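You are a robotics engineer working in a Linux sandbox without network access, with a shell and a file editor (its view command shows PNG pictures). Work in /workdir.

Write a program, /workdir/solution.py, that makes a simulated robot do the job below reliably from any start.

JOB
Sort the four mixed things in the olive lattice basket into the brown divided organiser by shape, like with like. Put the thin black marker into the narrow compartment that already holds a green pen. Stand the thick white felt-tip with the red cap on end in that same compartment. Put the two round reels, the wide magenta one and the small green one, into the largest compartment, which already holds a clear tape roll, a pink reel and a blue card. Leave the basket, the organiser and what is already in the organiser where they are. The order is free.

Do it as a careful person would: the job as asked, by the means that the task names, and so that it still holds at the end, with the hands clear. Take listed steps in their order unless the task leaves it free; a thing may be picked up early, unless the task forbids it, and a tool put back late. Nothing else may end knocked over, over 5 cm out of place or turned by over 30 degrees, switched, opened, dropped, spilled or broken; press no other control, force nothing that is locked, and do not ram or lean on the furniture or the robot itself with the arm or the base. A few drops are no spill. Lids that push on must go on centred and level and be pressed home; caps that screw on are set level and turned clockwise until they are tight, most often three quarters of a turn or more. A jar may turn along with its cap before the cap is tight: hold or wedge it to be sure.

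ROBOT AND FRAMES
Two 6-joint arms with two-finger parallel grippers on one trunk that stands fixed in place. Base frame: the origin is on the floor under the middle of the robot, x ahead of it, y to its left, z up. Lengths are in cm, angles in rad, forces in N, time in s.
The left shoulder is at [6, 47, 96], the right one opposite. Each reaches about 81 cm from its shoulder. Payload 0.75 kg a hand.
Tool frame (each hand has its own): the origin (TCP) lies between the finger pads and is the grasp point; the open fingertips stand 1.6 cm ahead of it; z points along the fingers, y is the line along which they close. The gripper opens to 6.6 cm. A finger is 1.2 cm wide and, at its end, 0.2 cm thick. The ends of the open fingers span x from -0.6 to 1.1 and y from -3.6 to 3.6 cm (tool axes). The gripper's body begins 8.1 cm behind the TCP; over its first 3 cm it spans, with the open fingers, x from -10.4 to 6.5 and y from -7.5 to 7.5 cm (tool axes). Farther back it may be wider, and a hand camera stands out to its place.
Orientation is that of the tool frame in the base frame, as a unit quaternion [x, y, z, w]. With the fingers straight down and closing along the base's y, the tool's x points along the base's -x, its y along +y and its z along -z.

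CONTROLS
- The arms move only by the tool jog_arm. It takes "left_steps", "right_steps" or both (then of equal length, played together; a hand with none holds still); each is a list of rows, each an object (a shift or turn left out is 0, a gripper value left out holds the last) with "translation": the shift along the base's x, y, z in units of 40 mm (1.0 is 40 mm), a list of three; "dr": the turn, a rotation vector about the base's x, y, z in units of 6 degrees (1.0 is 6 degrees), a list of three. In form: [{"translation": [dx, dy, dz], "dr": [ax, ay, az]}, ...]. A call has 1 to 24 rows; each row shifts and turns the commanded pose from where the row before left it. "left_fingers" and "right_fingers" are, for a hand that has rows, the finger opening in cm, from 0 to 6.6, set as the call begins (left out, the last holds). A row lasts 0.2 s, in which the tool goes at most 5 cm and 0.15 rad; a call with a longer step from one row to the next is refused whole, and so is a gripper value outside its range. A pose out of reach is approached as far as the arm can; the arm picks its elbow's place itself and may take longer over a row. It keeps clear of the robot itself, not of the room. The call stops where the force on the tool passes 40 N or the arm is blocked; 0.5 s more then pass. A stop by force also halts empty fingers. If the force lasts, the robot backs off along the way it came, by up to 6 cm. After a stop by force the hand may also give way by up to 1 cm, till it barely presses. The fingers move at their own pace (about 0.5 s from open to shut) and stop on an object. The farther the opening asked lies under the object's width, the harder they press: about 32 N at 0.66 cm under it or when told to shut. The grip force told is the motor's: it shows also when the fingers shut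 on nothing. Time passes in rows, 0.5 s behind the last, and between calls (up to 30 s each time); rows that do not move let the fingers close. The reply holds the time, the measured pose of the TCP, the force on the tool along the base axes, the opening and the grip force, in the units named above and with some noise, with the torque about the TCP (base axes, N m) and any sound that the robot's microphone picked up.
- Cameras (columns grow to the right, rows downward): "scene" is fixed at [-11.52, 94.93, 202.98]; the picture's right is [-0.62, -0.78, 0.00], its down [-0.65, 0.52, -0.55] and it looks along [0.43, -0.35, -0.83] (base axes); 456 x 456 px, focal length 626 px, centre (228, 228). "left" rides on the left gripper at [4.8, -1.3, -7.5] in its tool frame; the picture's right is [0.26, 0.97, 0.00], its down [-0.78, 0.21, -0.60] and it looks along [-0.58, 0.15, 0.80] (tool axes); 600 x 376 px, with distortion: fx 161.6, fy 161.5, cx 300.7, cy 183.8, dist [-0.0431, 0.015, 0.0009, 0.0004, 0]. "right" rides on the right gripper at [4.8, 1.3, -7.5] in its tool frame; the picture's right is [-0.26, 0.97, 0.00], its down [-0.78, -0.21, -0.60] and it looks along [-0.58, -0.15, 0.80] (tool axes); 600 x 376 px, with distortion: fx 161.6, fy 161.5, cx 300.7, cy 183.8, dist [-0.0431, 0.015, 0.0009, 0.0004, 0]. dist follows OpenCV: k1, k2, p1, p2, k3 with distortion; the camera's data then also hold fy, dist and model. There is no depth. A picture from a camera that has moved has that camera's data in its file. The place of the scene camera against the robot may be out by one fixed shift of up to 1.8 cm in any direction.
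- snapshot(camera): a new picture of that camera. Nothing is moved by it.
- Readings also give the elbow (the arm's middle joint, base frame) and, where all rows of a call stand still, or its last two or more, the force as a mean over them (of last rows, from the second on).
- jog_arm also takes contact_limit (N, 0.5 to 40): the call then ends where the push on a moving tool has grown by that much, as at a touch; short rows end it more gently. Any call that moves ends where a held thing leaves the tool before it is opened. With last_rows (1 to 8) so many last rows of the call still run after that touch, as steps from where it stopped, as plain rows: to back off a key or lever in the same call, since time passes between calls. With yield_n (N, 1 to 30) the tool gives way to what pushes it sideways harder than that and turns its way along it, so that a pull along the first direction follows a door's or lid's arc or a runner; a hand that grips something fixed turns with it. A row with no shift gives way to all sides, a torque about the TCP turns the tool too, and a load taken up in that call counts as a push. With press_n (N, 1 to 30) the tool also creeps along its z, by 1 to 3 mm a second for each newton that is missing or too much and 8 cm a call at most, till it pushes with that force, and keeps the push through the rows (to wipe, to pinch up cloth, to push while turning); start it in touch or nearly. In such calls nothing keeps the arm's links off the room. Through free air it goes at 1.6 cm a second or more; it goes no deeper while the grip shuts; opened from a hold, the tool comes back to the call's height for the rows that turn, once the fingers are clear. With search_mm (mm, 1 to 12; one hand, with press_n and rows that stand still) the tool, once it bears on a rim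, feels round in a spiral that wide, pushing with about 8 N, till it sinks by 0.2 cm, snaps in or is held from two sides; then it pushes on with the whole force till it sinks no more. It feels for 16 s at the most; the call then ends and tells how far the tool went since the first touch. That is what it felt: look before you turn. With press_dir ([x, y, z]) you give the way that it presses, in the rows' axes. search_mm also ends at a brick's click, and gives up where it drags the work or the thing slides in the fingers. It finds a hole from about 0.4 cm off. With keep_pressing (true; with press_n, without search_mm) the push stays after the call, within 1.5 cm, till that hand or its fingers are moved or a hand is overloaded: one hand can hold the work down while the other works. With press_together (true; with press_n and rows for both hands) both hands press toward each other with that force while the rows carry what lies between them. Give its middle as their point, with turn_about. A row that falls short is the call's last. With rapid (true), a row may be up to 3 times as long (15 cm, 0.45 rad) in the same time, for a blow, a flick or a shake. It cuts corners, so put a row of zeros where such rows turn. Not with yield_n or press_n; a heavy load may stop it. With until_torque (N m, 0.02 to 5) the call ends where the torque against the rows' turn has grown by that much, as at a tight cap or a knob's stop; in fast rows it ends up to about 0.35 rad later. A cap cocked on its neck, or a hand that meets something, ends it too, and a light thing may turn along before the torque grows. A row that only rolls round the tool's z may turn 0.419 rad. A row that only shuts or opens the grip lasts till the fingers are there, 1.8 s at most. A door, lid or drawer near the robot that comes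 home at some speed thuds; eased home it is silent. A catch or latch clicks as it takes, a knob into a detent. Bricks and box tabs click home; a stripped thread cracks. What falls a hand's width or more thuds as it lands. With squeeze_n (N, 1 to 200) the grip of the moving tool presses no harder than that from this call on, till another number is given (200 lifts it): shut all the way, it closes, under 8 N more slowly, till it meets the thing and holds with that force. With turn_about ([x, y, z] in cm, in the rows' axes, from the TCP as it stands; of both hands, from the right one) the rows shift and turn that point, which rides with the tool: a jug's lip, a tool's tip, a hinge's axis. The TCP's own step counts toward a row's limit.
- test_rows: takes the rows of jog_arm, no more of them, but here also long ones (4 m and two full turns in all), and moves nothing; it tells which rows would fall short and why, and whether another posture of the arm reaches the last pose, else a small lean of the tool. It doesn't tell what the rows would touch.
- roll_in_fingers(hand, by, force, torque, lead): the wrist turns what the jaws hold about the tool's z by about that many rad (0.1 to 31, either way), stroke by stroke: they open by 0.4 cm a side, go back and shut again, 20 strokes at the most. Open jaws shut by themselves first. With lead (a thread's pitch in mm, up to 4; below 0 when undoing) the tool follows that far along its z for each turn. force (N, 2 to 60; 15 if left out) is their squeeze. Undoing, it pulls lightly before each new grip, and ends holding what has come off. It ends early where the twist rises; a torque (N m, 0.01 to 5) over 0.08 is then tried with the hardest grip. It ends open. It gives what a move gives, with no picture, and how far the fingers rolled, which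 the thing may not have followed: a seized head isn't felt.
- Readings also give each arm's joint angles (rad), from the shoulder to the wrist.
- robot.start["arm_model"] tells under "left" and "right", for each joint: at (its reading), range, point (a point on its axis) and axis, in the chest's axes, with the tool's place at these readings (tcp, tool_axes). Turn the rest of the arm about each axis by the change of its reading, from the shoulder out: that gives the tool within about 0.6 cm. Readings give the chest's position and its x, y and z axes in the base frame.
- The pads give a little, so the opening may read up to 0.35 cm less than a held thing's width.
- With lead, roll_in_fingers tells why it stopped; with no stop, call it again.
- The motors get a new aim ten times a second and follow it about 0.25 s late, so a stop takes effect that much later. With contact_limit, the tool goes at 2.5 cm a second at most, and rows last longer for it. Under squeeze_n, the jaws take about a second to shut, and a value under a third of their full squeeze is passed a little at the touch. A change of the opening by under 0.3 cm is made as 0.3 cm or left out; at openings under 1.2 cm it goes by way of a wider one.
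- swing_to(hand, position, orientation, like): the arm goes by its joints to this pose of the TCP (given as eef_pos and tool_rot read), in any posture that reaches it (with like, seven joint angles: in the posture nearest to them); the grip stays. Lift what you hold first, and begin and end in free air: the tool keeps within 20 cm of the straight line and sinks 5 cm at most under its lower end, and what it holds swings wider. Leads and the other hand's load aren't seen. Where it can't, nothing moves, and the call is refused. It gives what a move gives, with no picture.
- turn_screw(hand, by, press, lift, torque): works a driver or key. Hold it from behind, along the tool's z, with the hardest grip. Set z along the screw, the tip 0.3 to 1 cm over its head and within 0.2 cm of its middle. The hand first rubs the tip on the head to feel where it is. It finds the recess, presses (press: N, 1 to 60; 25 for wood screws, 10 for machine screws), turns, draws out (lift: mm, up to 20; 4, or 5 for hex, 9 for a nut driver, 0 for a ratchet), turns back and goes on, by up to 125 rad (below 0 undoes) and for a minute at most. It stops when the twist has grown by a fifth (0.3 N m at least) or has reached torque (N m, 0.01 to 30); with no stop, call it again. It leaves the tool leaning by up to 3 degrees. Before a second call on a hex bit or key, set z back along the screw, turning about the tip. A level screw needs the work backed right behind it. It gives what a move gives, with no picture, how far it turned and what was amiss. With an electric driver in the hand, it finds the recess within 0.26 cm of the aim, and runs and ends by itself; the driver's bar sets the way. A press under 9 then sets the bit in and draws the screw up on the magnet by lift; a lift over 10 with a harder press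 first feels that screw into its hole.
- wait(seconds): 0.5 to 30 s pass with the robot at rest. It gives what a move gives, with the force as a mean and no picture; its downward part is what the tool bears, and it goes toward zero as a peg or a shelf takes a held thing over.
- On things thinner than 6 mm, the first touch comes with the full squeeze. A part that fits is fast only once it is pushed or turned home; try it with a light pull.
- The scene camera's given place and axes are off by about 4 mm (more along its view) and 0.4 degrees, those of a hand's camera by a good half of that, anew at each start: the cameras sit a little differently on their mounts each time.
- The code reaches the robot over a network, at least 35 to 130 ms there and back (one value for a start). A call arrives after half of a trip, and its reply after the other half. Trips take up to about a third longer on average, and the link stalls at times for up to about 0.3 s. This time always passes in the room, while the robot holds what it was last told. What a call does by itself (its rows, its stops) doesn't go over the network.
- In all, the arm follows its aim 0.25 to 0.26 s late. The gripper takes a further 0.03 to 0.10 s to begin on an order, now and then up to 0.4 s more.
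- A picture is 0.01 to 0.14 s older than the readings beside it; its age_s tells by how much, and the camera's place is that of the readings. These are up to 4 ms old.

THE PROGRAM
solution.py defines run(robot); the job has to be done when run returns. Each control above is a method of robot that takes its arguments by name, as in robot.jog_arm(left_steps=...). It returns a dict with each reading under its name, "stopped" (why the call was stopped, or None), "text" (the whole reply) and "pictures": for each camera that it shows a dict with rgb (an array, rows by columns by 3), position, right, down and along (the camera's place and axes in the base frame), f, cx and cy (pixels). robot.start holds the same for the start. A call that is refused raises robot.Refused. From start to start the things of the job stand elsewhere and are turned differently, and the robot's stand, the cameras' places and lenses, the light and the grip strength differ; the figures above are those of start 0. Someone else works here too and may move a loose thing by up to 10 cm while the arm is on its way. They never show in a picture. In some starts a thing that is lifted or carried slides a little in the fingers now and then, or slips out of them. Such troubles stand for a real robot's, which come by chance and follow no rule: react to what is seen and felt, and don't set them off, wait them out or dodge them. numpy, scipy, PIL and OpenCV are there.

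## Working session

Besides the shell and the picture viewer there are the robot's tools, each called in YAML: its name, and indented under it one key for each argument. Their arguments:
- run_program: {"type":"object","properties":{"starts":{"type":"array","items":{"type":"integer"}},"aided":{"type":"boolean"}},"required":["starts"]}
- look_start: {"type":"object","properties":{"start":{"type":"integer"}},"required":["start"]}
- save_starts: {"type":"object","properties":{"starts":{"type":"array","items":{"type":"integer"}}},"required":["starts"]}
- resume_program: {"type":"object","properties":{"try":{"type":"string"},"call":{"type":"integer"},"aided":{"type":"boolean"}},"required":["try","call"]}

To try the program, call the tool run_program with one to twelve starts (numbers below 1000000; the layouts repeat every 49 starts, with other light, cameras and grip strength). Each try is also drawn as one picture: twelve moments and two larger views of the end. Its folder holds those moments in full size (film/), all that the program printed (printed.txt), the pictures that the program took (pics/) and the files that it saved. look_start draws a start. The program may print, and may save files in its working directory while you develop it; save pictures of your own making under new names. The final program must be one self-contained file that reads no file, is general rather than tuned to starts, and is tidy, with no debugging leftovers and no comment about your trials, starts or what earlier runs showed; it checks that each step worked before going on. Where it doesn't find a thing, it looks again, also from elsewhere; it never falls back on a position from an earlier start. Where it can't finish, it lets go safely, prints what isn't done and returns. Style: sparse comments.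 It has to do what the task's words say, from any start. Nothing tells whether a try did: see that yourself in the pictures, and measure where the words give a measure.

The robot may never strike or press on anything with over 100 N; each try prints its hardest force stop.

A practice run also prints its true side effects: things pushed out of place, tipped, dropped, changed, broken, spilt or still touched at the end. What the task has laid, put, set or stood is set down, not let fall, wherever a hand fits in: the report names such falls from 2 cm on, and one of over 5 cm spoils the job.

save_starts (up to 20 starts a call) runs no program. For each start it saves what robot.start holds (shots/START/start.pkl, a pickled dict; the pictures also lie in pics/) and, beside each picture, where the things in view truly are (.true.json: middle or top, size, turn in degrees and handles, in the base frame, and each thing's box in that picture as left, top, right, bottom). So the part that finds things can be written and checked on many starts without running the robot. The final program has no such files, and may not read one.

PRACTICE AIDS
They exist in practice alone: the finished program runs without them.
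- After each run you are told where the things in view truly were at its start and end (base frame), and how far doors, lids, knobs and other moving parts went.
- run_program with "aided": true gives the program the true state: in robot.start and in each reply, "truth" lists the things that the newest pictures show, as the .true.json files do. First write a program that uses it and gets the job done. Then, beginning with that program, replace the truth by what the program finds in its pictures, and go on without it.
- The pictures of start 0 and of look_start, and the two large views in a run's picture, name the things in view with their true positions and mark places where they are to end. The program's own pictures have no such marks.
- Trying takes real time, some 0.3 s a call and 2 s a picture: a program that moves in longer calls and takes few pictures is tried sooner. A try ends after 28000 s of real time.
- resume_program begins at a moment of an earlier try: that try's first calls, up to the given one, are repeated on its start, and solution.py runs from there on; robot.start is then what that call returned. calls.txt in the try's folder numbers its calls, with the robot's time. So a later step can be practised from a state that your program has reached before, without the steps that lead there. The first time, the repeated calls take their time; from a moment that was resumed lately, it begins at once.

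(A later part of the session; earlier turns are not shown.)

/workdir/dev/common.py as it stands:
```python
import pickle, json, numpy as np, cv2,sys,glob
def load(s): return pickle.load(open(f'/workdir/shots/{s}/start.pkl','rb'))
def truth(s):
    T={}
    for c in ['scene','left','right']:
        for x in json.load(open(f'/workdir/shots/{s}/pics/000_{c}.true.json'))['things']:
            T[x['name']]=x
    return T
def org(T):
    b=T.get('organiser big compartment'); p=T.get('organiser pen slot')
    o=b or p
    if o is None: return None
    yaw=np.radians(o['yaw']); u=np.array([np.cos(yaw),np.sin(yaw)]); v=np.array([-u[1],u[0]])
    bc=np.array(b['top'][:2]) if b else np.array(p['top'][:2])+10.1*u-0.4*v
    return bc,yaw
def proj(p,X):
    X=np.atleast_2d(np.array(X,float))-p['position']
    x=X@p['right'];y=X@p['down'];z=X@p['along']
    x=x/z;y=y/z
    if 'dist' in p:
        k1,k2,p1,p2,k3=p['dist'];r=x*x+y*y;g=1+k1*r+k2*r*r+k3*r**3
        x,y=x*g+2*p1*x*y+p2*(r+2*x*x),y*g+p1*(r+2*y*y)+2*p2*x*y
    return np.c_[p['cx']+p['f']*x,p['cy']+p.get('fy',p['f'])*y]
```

```bash
cd /workdir; cat > dev/kin.py <<'E'
import numpy as np
from scipy.spatial.transform import Rotation as Rot
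LIM=np.array([[-3.05,3.05],[-1.81,1.22],[0.035,3.1],[-3.05,3.05],[-1.83,2.19],[-3.05,3.05]])
L1=np.hypot(6,30);A1=np.arctan2(6,30);L2=30.;L3=20.
def Rz(a):
    c,s=np.cos(a),np.sin(a);return np.array([[c,-s,0],[s,c,0],[0,0,1.]])
def Ry(a):
    c,s=np.cos(a),np.sin(a);return np.array([[c,0,s],[0,1.,0],[-s,0,c]])
def fk(h,q):
    s=1 if h=='right' else -1
    S=np.array([6,-47.*s,96])
    B=Rz(s*q[0]);E=S+B@Ry(q[1]+A1)@[0,0,L1];F=B@Ry(q[1]+q[2]);W=E+F[:,2]*L2
    R=F@Rz(s*q[3])@Ry(q[4])@Rz(s*q[5])
    return W+R[:,2]*L3,R
def ik(h,p,R):
    s=1 if h=='right' else -1
    W=p-R[:,2]*L3-[6,-47.*s,96]
    d=np.linalg.norm(W)
    if d>L1+L2-0.05 or d<15: return []
    a=np.arctan2(W[1],W[0]);t=np.arctan2(np.hypot(W[0],W[1]),W[2])
    u=t-np.arccos((L1*L1+d*d-L2*L2)/(2*L1*d));f=t+np.arccos((L2*L2+d*d-L1*L1)/(2*L2*d))
    M=(Rz(a)@Ry(f)).T@R
    out=[]
    for g in (1,-1):
        b=g*np.arccos(np.clip(M[2,2],-1,1))
        q=np.array([s*a,u-A1,f-u+A1,s*np.arctan2(g*M[1,2],g*M[0,2]),b,s*np.arctan2(g*M[2,1],-g*M[2,0])])
        if np.all(q>=LIM[:,0]) and np.all(q<=LIM[:,1]): out.append(q)
    return out
def frame(x,z):
    x=np.array(x,float);z=np.array(z,float);z/=np.linalg.norm(z);x=x-z*(x@z);x/=np.linalg.norm(x)
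    return np.c_[x,np.cross(z,x),z]
def q7(q): return [float(a) for a in (q[0],q[1],0,q[2],q[3],q[4],q[5])]
def q6(q): return np.array([q[0],q[1],q[3],q[4],q[5],q[6]])
E
cat > /tmp/t.py <<'E'
import sys; sys.path.insert(0,'/workdir/dev')
from common import *;from kin import *
for s in (0,1,3):
    d=load(s)
    for h in ('left','right'):
        q=q6(d[h+'_joint angles']);p,R=fk(h,q);print(p.round(2),d[h+'_eef_pos'],Rot.from_matrix(R).as_quat().round(3),d[h+'_tool_rot'],[a.round(3) for a in ik(h,p,R)])
p,R=fk('right',q6([0.574, 0.284, 0.0, 1.552, 0.618, 1.04, -1.248]));print(p,Rot.from_matrix(R).as_quat())
d=load(3);c=d['pictures']['scene'];print(c['position'],c['along'],c['right'],c['down'])
P=c['position']+42*c['along']
for z in (c['right'],-c['right'],c['down'],-c['down'],-c['along']):
  for k in range(4):
    x=Rot.from_rotvec(z*k*np.pi/2).apply(c['along'] if abs(z@c['along'])<.5 else c['right'])
    print((P+6*z).round(1),z.round(2),k,[a.round(2) for a in ik('right',P+6*z,frame(x,z))])
E
python3 /tmp/t.py
```

```text
[ 31.68  49.29 109.48] [31.63, 49.29, 109.47] [ 0.     1.    -0.    -0.003] [0.0, 1.0, -0.001, -0.004] [array([-0.089, -0.326,  1.792,  0.   ,  1.682, -0.089])]
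[ 39.64 -47.   103.67] [39.6, -47.03, 103.66] [ 0.001  1.    -0.    -0.005] [0.002, 1.0, 0.0, -0.004] [array([ 0.   , -0.068,  1.728,  0.   ,  1.491,  0.003])]
[ 39.66  46.97 103.6 ] [39.6, 46.97, 103.62] [ 0.     1.     0.001 -0.006] [0.0, 1.0, 0.001, -0.005] [array([ 0.002, -0.066,  1.728, -0.002,  1.491,  0.002])]
[ 17.49 -81.24 107.3 ] [17.47, -81.2, 107.31] [-0.001  1.     0.005 -0.003] [0.0, 1.0, 0.005, -0.002] [array([-1.246,  0.012,  1.513, -0.002,  1.627, -1.248])]
[ 27.92   8.08 107.75] [27.89, 8.09, 107.75] [ 0.001  1.     0.005 -0.003] [0.001, 1.0, 0.004, -0.003] [array([1.058, 0.328, 1.066, 0.   , 1.758, 1.056])]
[ 33.12 -12.54 103.22] [33.14, -12.59, 103.3] [-0.001  1.    -0.006 -0.004] [0.0, 1.0, -0.005, -0.004] [array([ 0.904,  0.283,  1.285, -0.   ,  1.588,  0.902])]
[ 41.8906411  -11.891218    99.03385873] [ 0.6738231  -0.67191047 -0.22286034 -0.2117357 ]
[ 75.65 -44.05 135.35] [-0.587   0.5316 -0.6106] [0.6713 0.7412 0.    ] [ 0.4526 -0.4099 -0.792 ]
[ 55.  -17.3 109.7] [0.67 0.74 0.  ] 0 [array([ 0.4 ,  0.21,  1.85,  2.37,  0.65, -1.56]), array([ 0.4 ,  0.21,  1.85, -0.78, -0.65,  1.58])]
[ 55.  -17.3 109.7] [0.67 0.74 0.  ] 1 [array([0.4 , 0.21, 1.85, 2.37, 0.65, 0.01])]
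[ 55.  -17.3 109.7] [0.67 0.74 0.  ] 2 [array([0.4 , 0.21, 1.85, 2.37, 0.65, 1.58]), array([ 0.4 ,  0.21,  1.85, -0.78, -0.65, -1.56])]
[ 55.  -17.3 109.7] [0.67 0.74 0.  ] 3 [array([ 0.4 ,  0.21,  1.85, -0.78, -0.65,  0.01])]
[ 47.  -26.2 109.7] [-0.67 -0.74 -0.  ] 0 []
[ 47.  -26.2 109.7] [-0.67 -0.74 -0.  ] 1 []
[ 47.  -26.2 109.7] [-0.67 -0.74 -0.  ] 2 []
[ 47.  -26.2 109.7] [-0.67 -0.74 -0.  ] 3 []
[ 53.7 -24.2 105. ] [ 0.45 -0.41 -0.79] 0 [array([ 0.68,  0.5 ,  1.03, -0.65,  1.51,  1.42]), array([ 0.68,  0.5 ,  1.03,  2.49, -1.51, -1.72])]
[ 53.7 -24.2 105. ] [ 0.45 -0.41 -0.79] 1 [array([ 0.68,  0.5 ,  1.03, -0.65,  1.51,  2.99]), array([ 0.68,  0.5 ,  1.03,  2.49, -1.51, -0.15])]
[ 53.7 -24.2 105. ] [ 0.45 -0.41 -0.79] 2 [array([ 0.68,  0.5 ,  1.03, -0.65,  1.51, -1.72]), array([ 0.68,  0.5 ,  1.03,  2.49, -1.51,  1.42])]
[ 53.7 -24.2 105. ] [ 0.45 -0.41 -0.79] 3 [array([ 0.68,  0.5 ,  1.03, -0.65,  1.51, -0.15]), array([ 0.68,  0.5 ,  1.03,  2.49, -1.51,  2.99])]
[ 48.3 -19.3 114.5] [-0.45  0.41  0.79] 0 [array([ 0.36,  0.9 ,  1.06,  2.43,  2.16, -1.45])]
[ 48.3 -19.3 114.5] [-0.45  0.41  0.79] 1 [array([0.36, 0.9 , 1.06, 2.43, 2.16, 0.12])]
[ 48.3 -19.3 114.5] [-0.45  0.41  0.79] 2 [array([0.36, 0.9 , 1.06, 2.43, 2.16, 1.69])]
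[ 48.3 -19.3 114.5] [-0.45  0.41  0.79] 3 [array([ 0.36,  0.9 ,  1.06,  2.43,  2.16, -3.02])]
[ 54.5 -24.9 113.4] [ 0.59 -0.53  0.61] 0 [array([ 0.73,  0.66,  1.43, -2.2 ,  1.8 , -2.66]), array([ 0.73,  0.66,  1.43,  0.94, -1.8 ,  0.48])]
[ 54.5 -24.9 113.4] [ 0.59 -0.53  0.61] 1 [array([ 0.73,  0.66,  1.43, -2.2 ,  1.8 , -1.09]), array([ 0.73,  0.66,  1.43,  0.94, -1.8 ,  2.05])]
[ 54.5 -24.9 113.4] [ 0.59 -0.53  0.61] 2 [array([ 0.73,  0.66,  1.43, -2.2 ,  1.8 ,  0.48]), array([ 0.73,  0.66,  1.43,  0.94, -1.8 , -2.66])]
[ 54.5 -24.9 113.4] [ 0.59 -0.53  0.61] 3 [array([ 0.73,  0.66,  1.43, -2.2 ,  1.8 ,  2.05]), array([ 0.73,  0.66,  1.43,  0.94, -1.8 , -1.09])]
```

```bash
cd /workdir; cat dev/kin.py > solution.py; cat >> solution.py <<'E'
import pickle
LOG=[]
def show(tag,r,h):
    print(tag,r['clock'],r[h+'_eef_pos'],r[h+'_tool_rot'],r[h+'_ft_force'],r[h+'_gripper_width'],r[h+'_joint angles'],r['stopped'])
def swing(robot,h,p,R,q=None):
    kw={} if q is None else {'like':q7(q)}
    return robot.swing_to(hand=h,position=[float(a) for a in p],orientation=[float(a) for a in Rot.from_matrix(R).as_quat()],**kw)
def run(robot):
    zr={'translation':[0,0,0]}
    r=swing(robot,'left',[35,47,105],frame([-1,0,0],[0,0,-1]))
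    c=robot.start['pictures']['scene']
    P=c['position']+42*c['along']
    z=c['right']
    def shot(r,cams=('scene',)):
        Pp={}
        for cam in cams:
            s=robot.snapshot(camera=cam);Pp[cam]=s['pictures'][cam]
        LOG.append(({k:v for k,v in r.items() if k!='pictures'},Pp))
    for k,w in ((0,6.6),(0,0),(1,0),(1,6.6),(2,6.6),(2,2.0),(0.5,6.6),(1.5,6.6),(-0.5,6.6),(2.5,6.6)):
        x=Rot.from_rotvec(z*k*np.pi/2).apply(c['along']);R=frame(x,z)
        try:
            r=swing(robot,'right',P+8*z,R,ik('right',P+8*z,R)[0]);show('sw',r,'right')
        except robot.Refused as e:
            print('refused',e);continue
        r=robot.jog_arm(right_steps=[zr]*3,right_fingers=w);show('f',r,'right')
        shot(r,('scene','right'))
    z=-c['along'];R=frame(c['right'],z)
    try:
        r=swing(robot,'right',P+8*z,R,ik('right',P+8*z,R)[1]);show('sw',r,'right');shot(r)
    except robot.Refused as e:
        print('refused',e)
    pickle.dump(LOG,open('log.pkl','wb'))
E
```

```text
(no output)
```

run_program:
  starts: [3]

```text
start 3: the program ran to its end; ended at 38 s after 42 calls; force stops 0; side effects: none; picture: runs/005_start3/film.png
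truly, at the start (base frame, cm): black marker middle [46.0, 10.0, 76.8], turned -90.0 degrees; marker pen middle [42.0, 10.0, 77.2], turned -90.0 degrees; magenta ribbon reel middle [36.7, 6.5, 77.1], turned -90.0 degrees; organiser big compartment top [29.7, -16.5, 76.6], turned 173.0 degrees; green thread reel middle [35.5, 12.0, 77.3], turned -90.0 degrees; pink ribbon middle [35.8, -16.9, 82.6], its own corners [[39.1, -21.8, 82.6], [39.5, -21.4, 82.6], [32.6, -11.9, 82.6], [32.1, -12.3, 82.6]], 100% lying open; narrow tape roll middle [26.7, -15.9, 80.6], turned -97.0 degrees; blue card sheet middle [33.5, -20.8, 80.9], its own corners [[36.3, -19.9, 76.6], [31.4, -18.9, 76.6], [30.8, -21.7, 85.1], [35.7, -22.5, 85.2]], 42% lying open; pink ribbon reel middle [26.7, -15.9, 80.2], turned -97.0 degrees; green pen middle [39.1, -16.4, 80.3], turned 80.0 degrees; long stick offcut middle [31.2, -24.2, 81.7], turned 170.0 degrees; long stick offcut middle [32.0, -24.3, 81.5], turned 170.0 degrees; half stick middle [31.4, -25.2, 81.3], turned 170.0 degrees; half stick middle [32.2, -25.4, 81.0], turned 170.0 degrees; brown desk organiser middle [31.3, -20.3, 79.3], turned 173.0 degrees; half stick middle [30.8, -26.1, 81.4], turned 170.0 degrees
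truly, at the end (base frame, cm): black marker middle [46.0, 10.0, 76.8], turned -90.0 degrees; marker pen middle [42.0, 10.0, 77.2], turned -90.0 degrees; magenta ribbon reel middle [36.7, 6.5, 77.1], turned -90.0 degrees; organiser big compartment top [29.7, -16.5, 76.6], turned 173.0 degrees; green thread reel middle [35.5, 12.0, 77.3], turned -90.0 degrees; wood chip middle [61.0, -7.0, 83.8], turned -115.0 degrees; wide tape roll middle [73.5, -15.3, 86.5], turned -90.0 degrees; striped stick panel middle [74.5, -1.2, 93.0], turned -86.0 degrees; white tape liner middle [67.1, -30.9, 83.4], its own corners [[64.1, -27.2, 83.4], [69.1, -35.1, 83.0], [70.1, -34.6, 83.3], [66.4, -28.4, 83.9]], 100% lying open; craft stick middle [69.5, -29.1, 83.1], turned -40.0 degrees; stick house frame middle [74.5, -1.2, 91.5], turned -86.0 degrees; green turf mat middle [72.8, -3.7, 83.3], turned -90.0 degrees; green pen middle [39.1, -16.4, 80.3], turned 80.0 degrees; pink ribbon middle [35.8, -16.9, 82.6], its own corners [[39.1, -21.8, 82.6], [39.5, -21.4, 82.6], [32.6, -11.9, 82.6], [32.1, -12.3, 82.6]], 100% lying open; bead box lid middle [70.6, -38.1, 85.7], turned to -0.0 degrees (shut 0.0, open 150.0); stick stub middle [37.9, -25.3, 81.4], turned -10.0 degrees
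truly, parts that move: bead box lid turns from 0 (shut) to 150 (open) degrees: -0 at the start, -0 to -0 on the way, -0 at the end
621, -1.546] None
sw 7.4 [56.44, -15.67, 108.94] [0.028, 0.712, 0.541, 0.448] [4.7, 2.1, 2.3] 6.59 [0.417, 0.281, 0.0, 1.773, 2.354, 0.621, -1.546] None
f 8.9 [56.53, -15.78, 108.73] [0.03, 0.713, 0.538, 0.448] [0.7, -0.5, 0.9] 0.0 [0.417, 0.281, 0.0, 1.777, 2.363, 0.614, -1.555] None
sw 11.0 [56.52, -15.78, 108.77] [0.524, 0.484, 0.698, -0.061] [2.6, 1.1, 3.5] 0.0 [0.417, 0.283, 0.0, 1.777, 2.367, 0.618, 0.007] None
f 12.2 [56.52, -15.78, 108.74] [0.525, 0.483, 0.698, -0.063] [2.0, 1.1, 1.8] 0.0 [0.417, 0.283, 0.0, 1.777, 2.367, 0.618, 0.01] None
sw 13.0 [56.51, -15.78, 108.72] [0.525, 0.483, 0.698, -0.063] [0.8, -0.4, 1.3] 0.0 [0.417, 0.283, 0.0, 1.777, 2.367, 0.618, 0.01] None
f 14.6 [56.51, -15.78, 108.69] [0.526, 0.482, 0.698, -0.064] [1.5, 0.0, 0.6] 6.59 [0.417, 0.283, 0.0, 1.778, 2.367, 0.618, 0.014] None
sw 16.6 [56.51, -15.79, 108.71] [0.712, -0.027, 0.451, -0.537] [1.4, 1.7, 4.1] 6.59 [0.417, 0.283, 0.0, 1.778, 2.372, 0.618, 1.569] None
f 17.8 [56.51, -15.79, 108.69] [0.712, -0.028, 0.451, -0.537] [0.8, 1.7, 2.5] 6.59 [0.417, 0.283, 0.0, 1.778, 2.372, 0.62, 1.571] None
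sw 18.7 [56.51, -15.79, 108.68] [0.712, -0.028, 0.451, -0.537] [0.5, 0.6, 2.8] 6.59 [0.417, 0.283, 0.0, 1.778, 2.372, 0.62, 1.571] None
f 20.3 [56.51, -15.81, 108.66] [0.712, -0.029, 0.45, -0.538] [-0.2, -0.6, -0.4] 1.97 [0.417, 0.283, 0.0, 1.778, 2.372, 0.618, 1.573] None
sw 22.9 [56.55, -15.84, 108.65] [0.305, 0.645, 0.67, 0.207] [2.2, 0.4, 2.4] 1.97 [0.417, 0.283, 0.0, 1.78, 2.377, 0.618, -0.773] None
f 24.4 [56.5, -15.79, 108.59] [0.304, 0.646, 0.669, 0.206] [0.8, -0.8, 0.0] 6.57 [0.417, 0.283, 0.0, 1.78, 2.372, 0.618, -0.77] None
sw 26.5 [56.46, -15.76, 108.58] [0.669, 0.249, 0.621, -0.323] [-0.6, 0.9, 2.7] 6.57 [0.417, 0.283, 0.0, 1.78, 2.37, 0.618, 0.784] None
f 27.6 [56.44, -15.79, 108.5] [0.672, 0.245, 0.618, -0.326] [-0.9, -1.3, -0.7] 6.57 [0.417, 0.283, 0.0, 1.78, 2.367, 0.616, 0.799] None
sw 30.8 [56.49, -15.83, 108.54] [-0.242, 0.672, 0.326, 0.619] [0.6, 0.9, 2.9] 6.57 [0.417, 0.283, 0.0, 1.78, 2.374, 0.614, -2.344] None
f 32.0 [56.48, -15.83, 108.53] [-0.242, 0.672, 0.326, 0.619] [2.4, 0.7, 3.1] 6.57 [0.417, 0.283, 0.0, 1.78, 2.374, 0.614, -2.344] None
sw 36.3 [56.43, -15.78, 108.45] [-0.649, 0.301, -0.208, 0.667] [-0.3, -1.4, -0.6] 6.57 [0.419, 0.283, 0.0, 1.78, 2.367, 0.614, 2.365] None
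f 37.5 [56.47, -15.76, 108.41] [-0.649, 0.302, -0.208, 0.667] [-0.7, 0.2, -0.6] 6.57 [0.419, 0.283, 0.0, 1.78, 2.367, 0.614, 2.367] None
refused it found no way there; nothing moved
```

```bash
cd /workdir; ls runs/005_start3 runs/005_start3/pics | head -40; cat > /tmp/t.py <<'E'
import sys; sys.path.insert(0,'/workdir/dev')
from common import *;from kin import *
L=pickle.load(open('/workdir/runs/005_start3/log.pkl','rb'))
ims=[P['scene']['rgb'][:,:,::-1] for r,P in L]
ims=[(255*(im/255.)**0.7).astype(np.uint8) for im in ims]
while len(ims)<12: ims.append(ims[0]*0)
cv2.imwrite('/tmp/a.png',np.vstack([np.hstack(ims[i:i+4]) for i in (0,4,8)]))
E
python3 /tmp/t.py
```

```text
runs/005_start3:
calls.txt
film
film.png
log.pkl
pics
printed.txt
solution.py

runs/005_start3/pics:
000_left.json
000_left.png
000_right.json
000_right.png
000_scene.json
000_scene.png
005_scene.json
005_scene.png
006_right.json
006_right.png
009_scene.json
009_scene.png
010_right.json
010_right.png
013_scene.json
013_scene.png
014_right.json
014_right.png
017_scene.json
017_scene.png
018_right.json
018_right.png
021_scene.json
021_scene.png
022_right.json
022_right.png
025_scene.json
025_scene.png
026_right.json
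026_right.png
```

View /tmp/a.png

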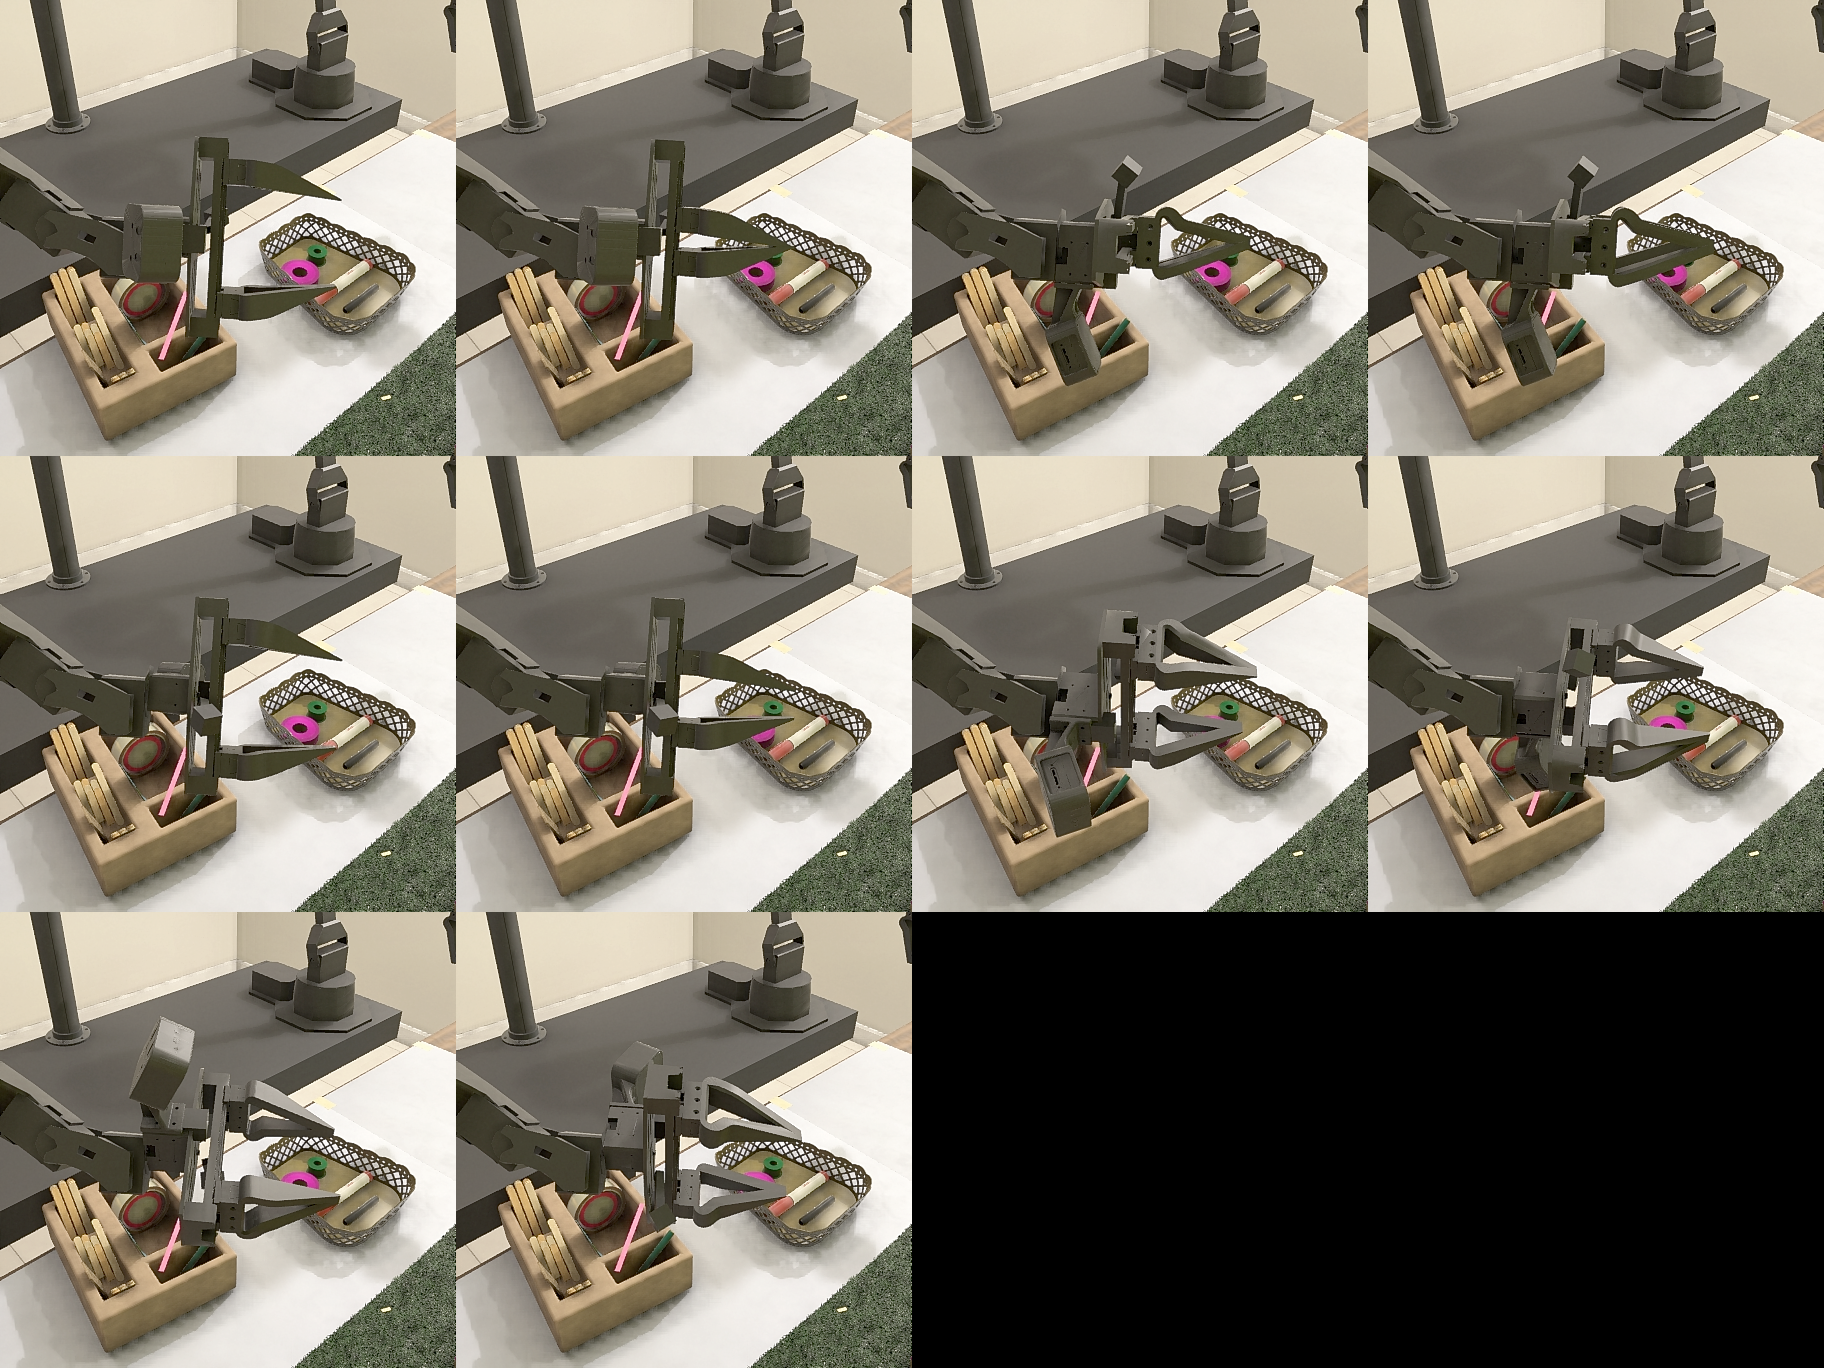

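```bash
cd /workdir; cat > /tmp/t.py <<'E'
import sys; sys.path.insert(0,'/workdir/dev')
from common import *;from kin import *
L=pickle.load(open('/workdir/runs/005_start3/log.pkl','rb'))
out=[]
S=36
for k,ax in ((2,0),(1,1),(4,1),(3,0)):
    r,P=L[k];p=P['scene'];R=Rot.from_quat(r['right_tool_rot']).as_matrix();t=np.array(r['right_eef_pos'])
    zz,aa=np.meshgrid(np.arange(-22,3,1/S),np.arange(9,-12,-1/S))
    X=t+zz.reshape(-1,1)*R[:,2]+aa.reshape(-1,1)*R[:,ax]
    uv=proj(p,X).astype(np.float32).reshape(zz.shape+(2,))
    im=cv2.remap((255*(p['rgb'][:,:,::-1]/255.)**0.6).astype(np.uint8),uv[...,0],uv[...,1],cv2.INTER_CUBIC)
    o=im.copy()
    for z in range(-22,3):
        cv2.line(o,((z+22)*S,0),((z+22)*S,im.shape[0]),(0,255,255) if z%5 else (0,0,255),1);cv2.putText(im,str(z),((z+22)*S,12),0,0.4,(0,255,255),1)
    for a in range(-12,9):
        cv2.line(o,(0,(9-a)*S),(im.shape[1],(9-a)*S),(0,255,255) if a%5 else (0,0,255),1);cv2.putText(im,str(a),(0,(9-a)*S),0,0.4,(0,255,255),1)
    out.append(cv2.addWeighted(im,.65,o,.35,0))
    print(k,R.T@(p['position']-t))
cv2.imwrite('/tmp/a.png',np.vstack([np.hstack(out[:2]),np.hstack(out[2:])]))
ims=[L[k][1]['right']['rgb'][:,:,::-1] for k in (0,1,5,3)]
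ims=[cv2.resize((255*(im/255.)**0.7).astype(np.uint8),None,fx=1.5,fy=1.5) for im in ims]
cv2.imwrite('/tmp/b.png',np.vstack([np.hstack(ims[:2]),np.hstack(ims[2:])]))
E
python3 /tmp/t.py
```

```text
2 [ 0.83658919 42.42044631 -8.54679784]
1 [-42.40796765   0.90234324  -8.61056078]
4 [42.47067448 -0.64957893 -8.45828922]
3 [ 1.01410825 42.45760908 -8.52121564]
```

View /tmp/a.png

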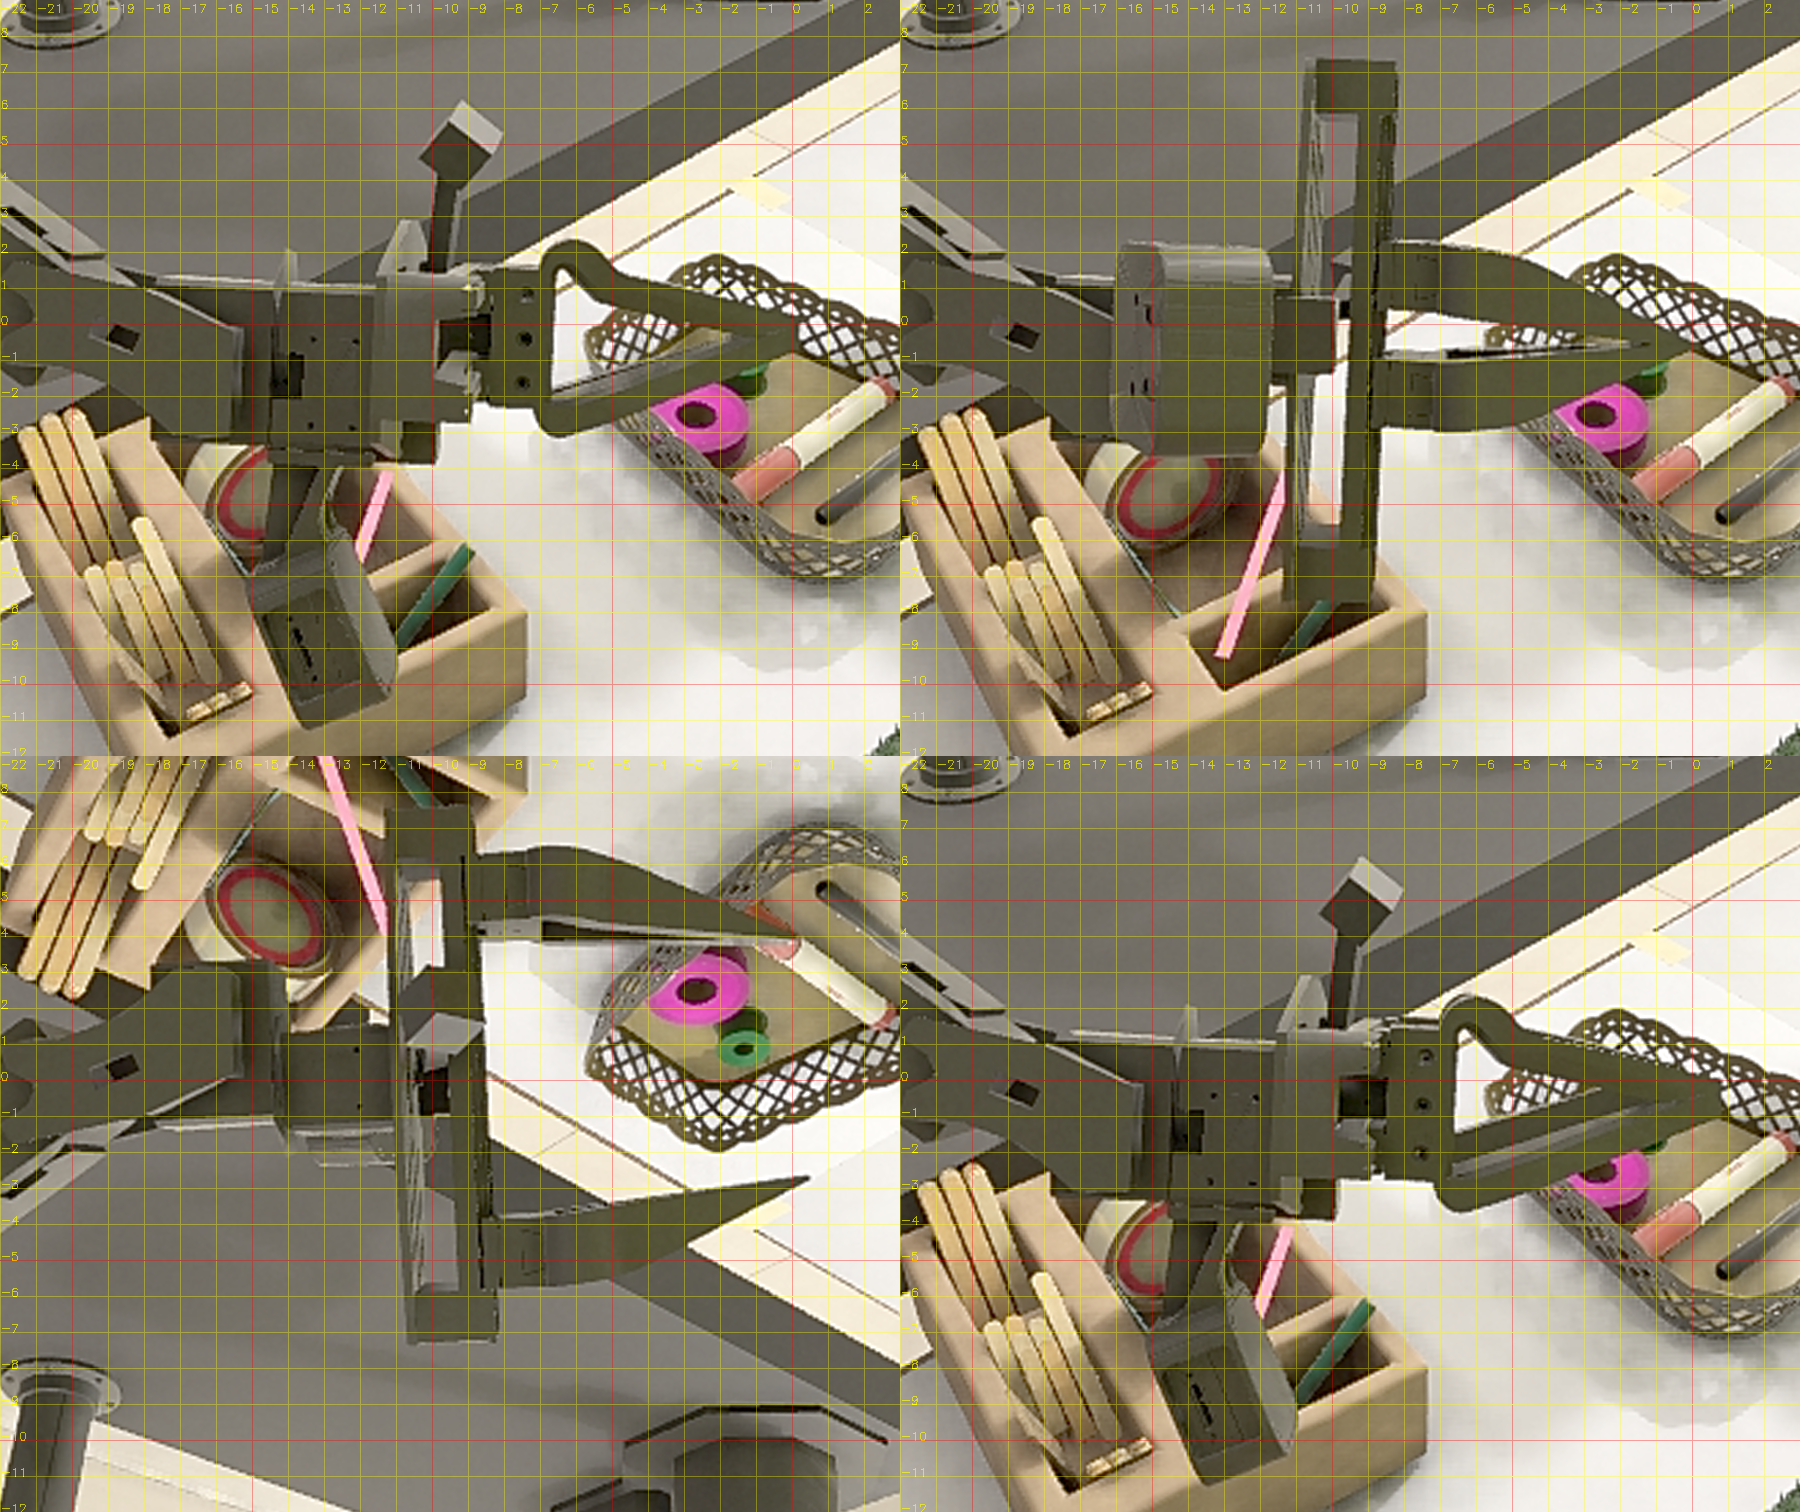

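View /tmp/b.png

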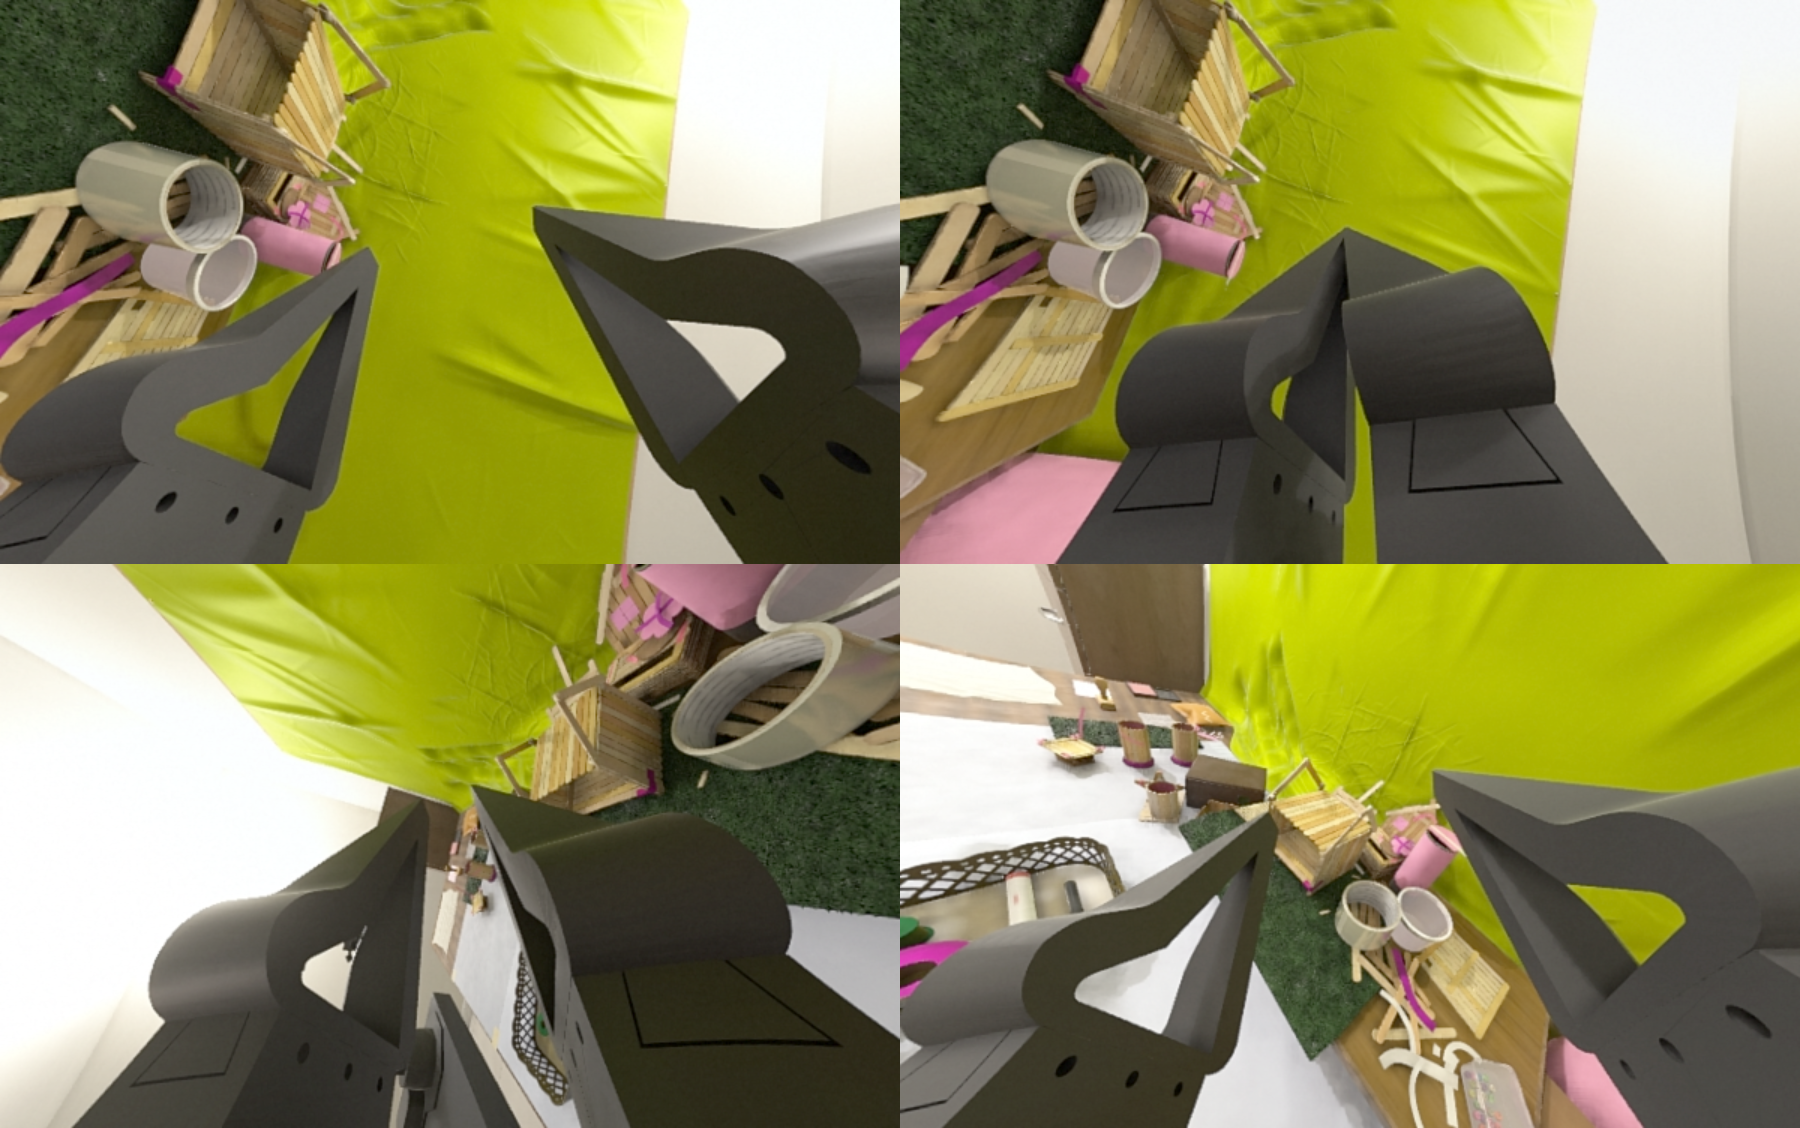

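```bash
cd /workdir
cat dev/kin.py > solution.py; cat >> solution.py <<'E'
import pickle
LOG=[]
def swing(robot,h,p,R,q=None):
    kw={} if q is None else {'like':q7(q)}
    return robot.swing_to(hand=h,position=[float(a) for a in p],orientation=[float(a) for a in Rot.from_matrix(R).as_quat()],**kw)
def lean(az,t,cam_up):
    d=np.array([np.cos(az),np.sin(az),0]);z=d*np.sin(t)+[0,0,-np.cos(t)]
    return frame(d if cam_up else -d,z)
def run(robot):
    zr={'translation':[0,0,0]}
    T={x['name']:x for x in robot.start['truth']}
    st=[robot.start]
    def go(tag,h,p,R,w):
        qs=[q for q in ik(h,p,R) if np.all(q>LIM[:,0]+.1) and np.all(q<LIM[:,1]-.1)]
        if not qs: return False
        q0=q6(st[0][h+'_joint angles']);q=min(qs,key=lambda q:np.abs(q-q0).sum())
        try: r=swing(robot,h,p,R,q)
        except robot.Refused as e:
            print(tag,'refused',e,q0,q.round(2));return False
        r=robot.jog_arm(**{h+'_steps':[zr]*2,h+'_fingers':w})
        s=robot.snapshot(camera=h);st[0]=r
        LOG.append((tag,h,{k:v for k,v in r.items() if k not in('pictures','truth')},s['pictures'][h]))
        return True
    pen=np.array(T['marker pen']['centre']);yaw=np.radians(T['marker pen']['yaw'])
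    b=T.get('organiser big compartment');p=T.get('organiser pen slot');o=b or p
    oy=np.radians(o['yaw']);u=np.array([np.cos(oy),np.sin(oy),0]);v=np.array([-u[1],u[0],0])
    bc=np.array(b['top']) if b else np.array(p['top'])+10.1*u-0.4*v
    h='left' if pen[1]>0 else 'right'; sg=1 if h=='left' else -1
    ho=h
    if abs(pen[1])<25:
        ho='right';swing(robot,'right',[35,-47,105],lean(0,0,False))
    az=np.arctan2(pen[1]-47*sg,pen[0]-6);rad=np.array([np.cos(az),np.sin(az),0])
    go('basket',h,np.r_[pen[:2],94]-4*rad,lean(az,0.1,False),6.6)
    for n in ('magenta ribbon reel','green thread reel'):
        c=np.array(T[n]['centre'])
        go(n,h,c+[0,0,8],lean(az+0.7,0.0,False),4.5)
    for n,off in (('marker pen',2.5),('black marker',2.8)):
        c=np.array(T[n]['centre'])
        for a in (yaw,yaw+np.pi):
            d=np.array([np.cos(a),np.sin(a),0])
            go('up',h,np.r_[pen[:2],92]-4*rad,lean(az,0.1,False),3.5)
            go(n,h,c-d*off+[0,0,8],lean(a,0.45,False),3.5)
    go('basket',h,np.r_[pen[:2],98]-8*rad,lean(az,0.3,False),6.6)
    if ho!=h: swing(robot,'left',[35,47,105],lean(0,0,False))
    h=ho;sg=1 if h=='left' else -1
    az=np.arctan2(bc[1]-47*sg,bc[0]-6);rad=np.array([np.cos(az),np.sin(az),0])
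    go('org',h,np.r_[bc[:2],98]-8*rad,lean(az,0.3,False),6.6)
    for da in (0,1.5,-1.5):
        go('reel',h,np.r_[bc[:2],89]-1.5*u,lean(az+da,0.25 if da==0 else 0,False),2.2)
    go('org',h,np.r_[bc[:2],100]-8*rad,lean(az,0.3,False),1.9)
    sl=bc-10.5*u+v;n=0
    for da in (0.6,1.3,-0.6,-1.3):
        if go('pen',h,np.r_[sl[:2],96],lean(az+da,1.1,True),1.9):
            go('pen',h,np.r_[sl[:2],93],lean(az+da,1.1,True),1.9)
            go('up',h,np.r_[sl[:2],100],lean(az+da,1.1,True),1.9)
    pickle.dump(LOG,open('log.pkl','wb'))
E
```

```text
(no output)
```

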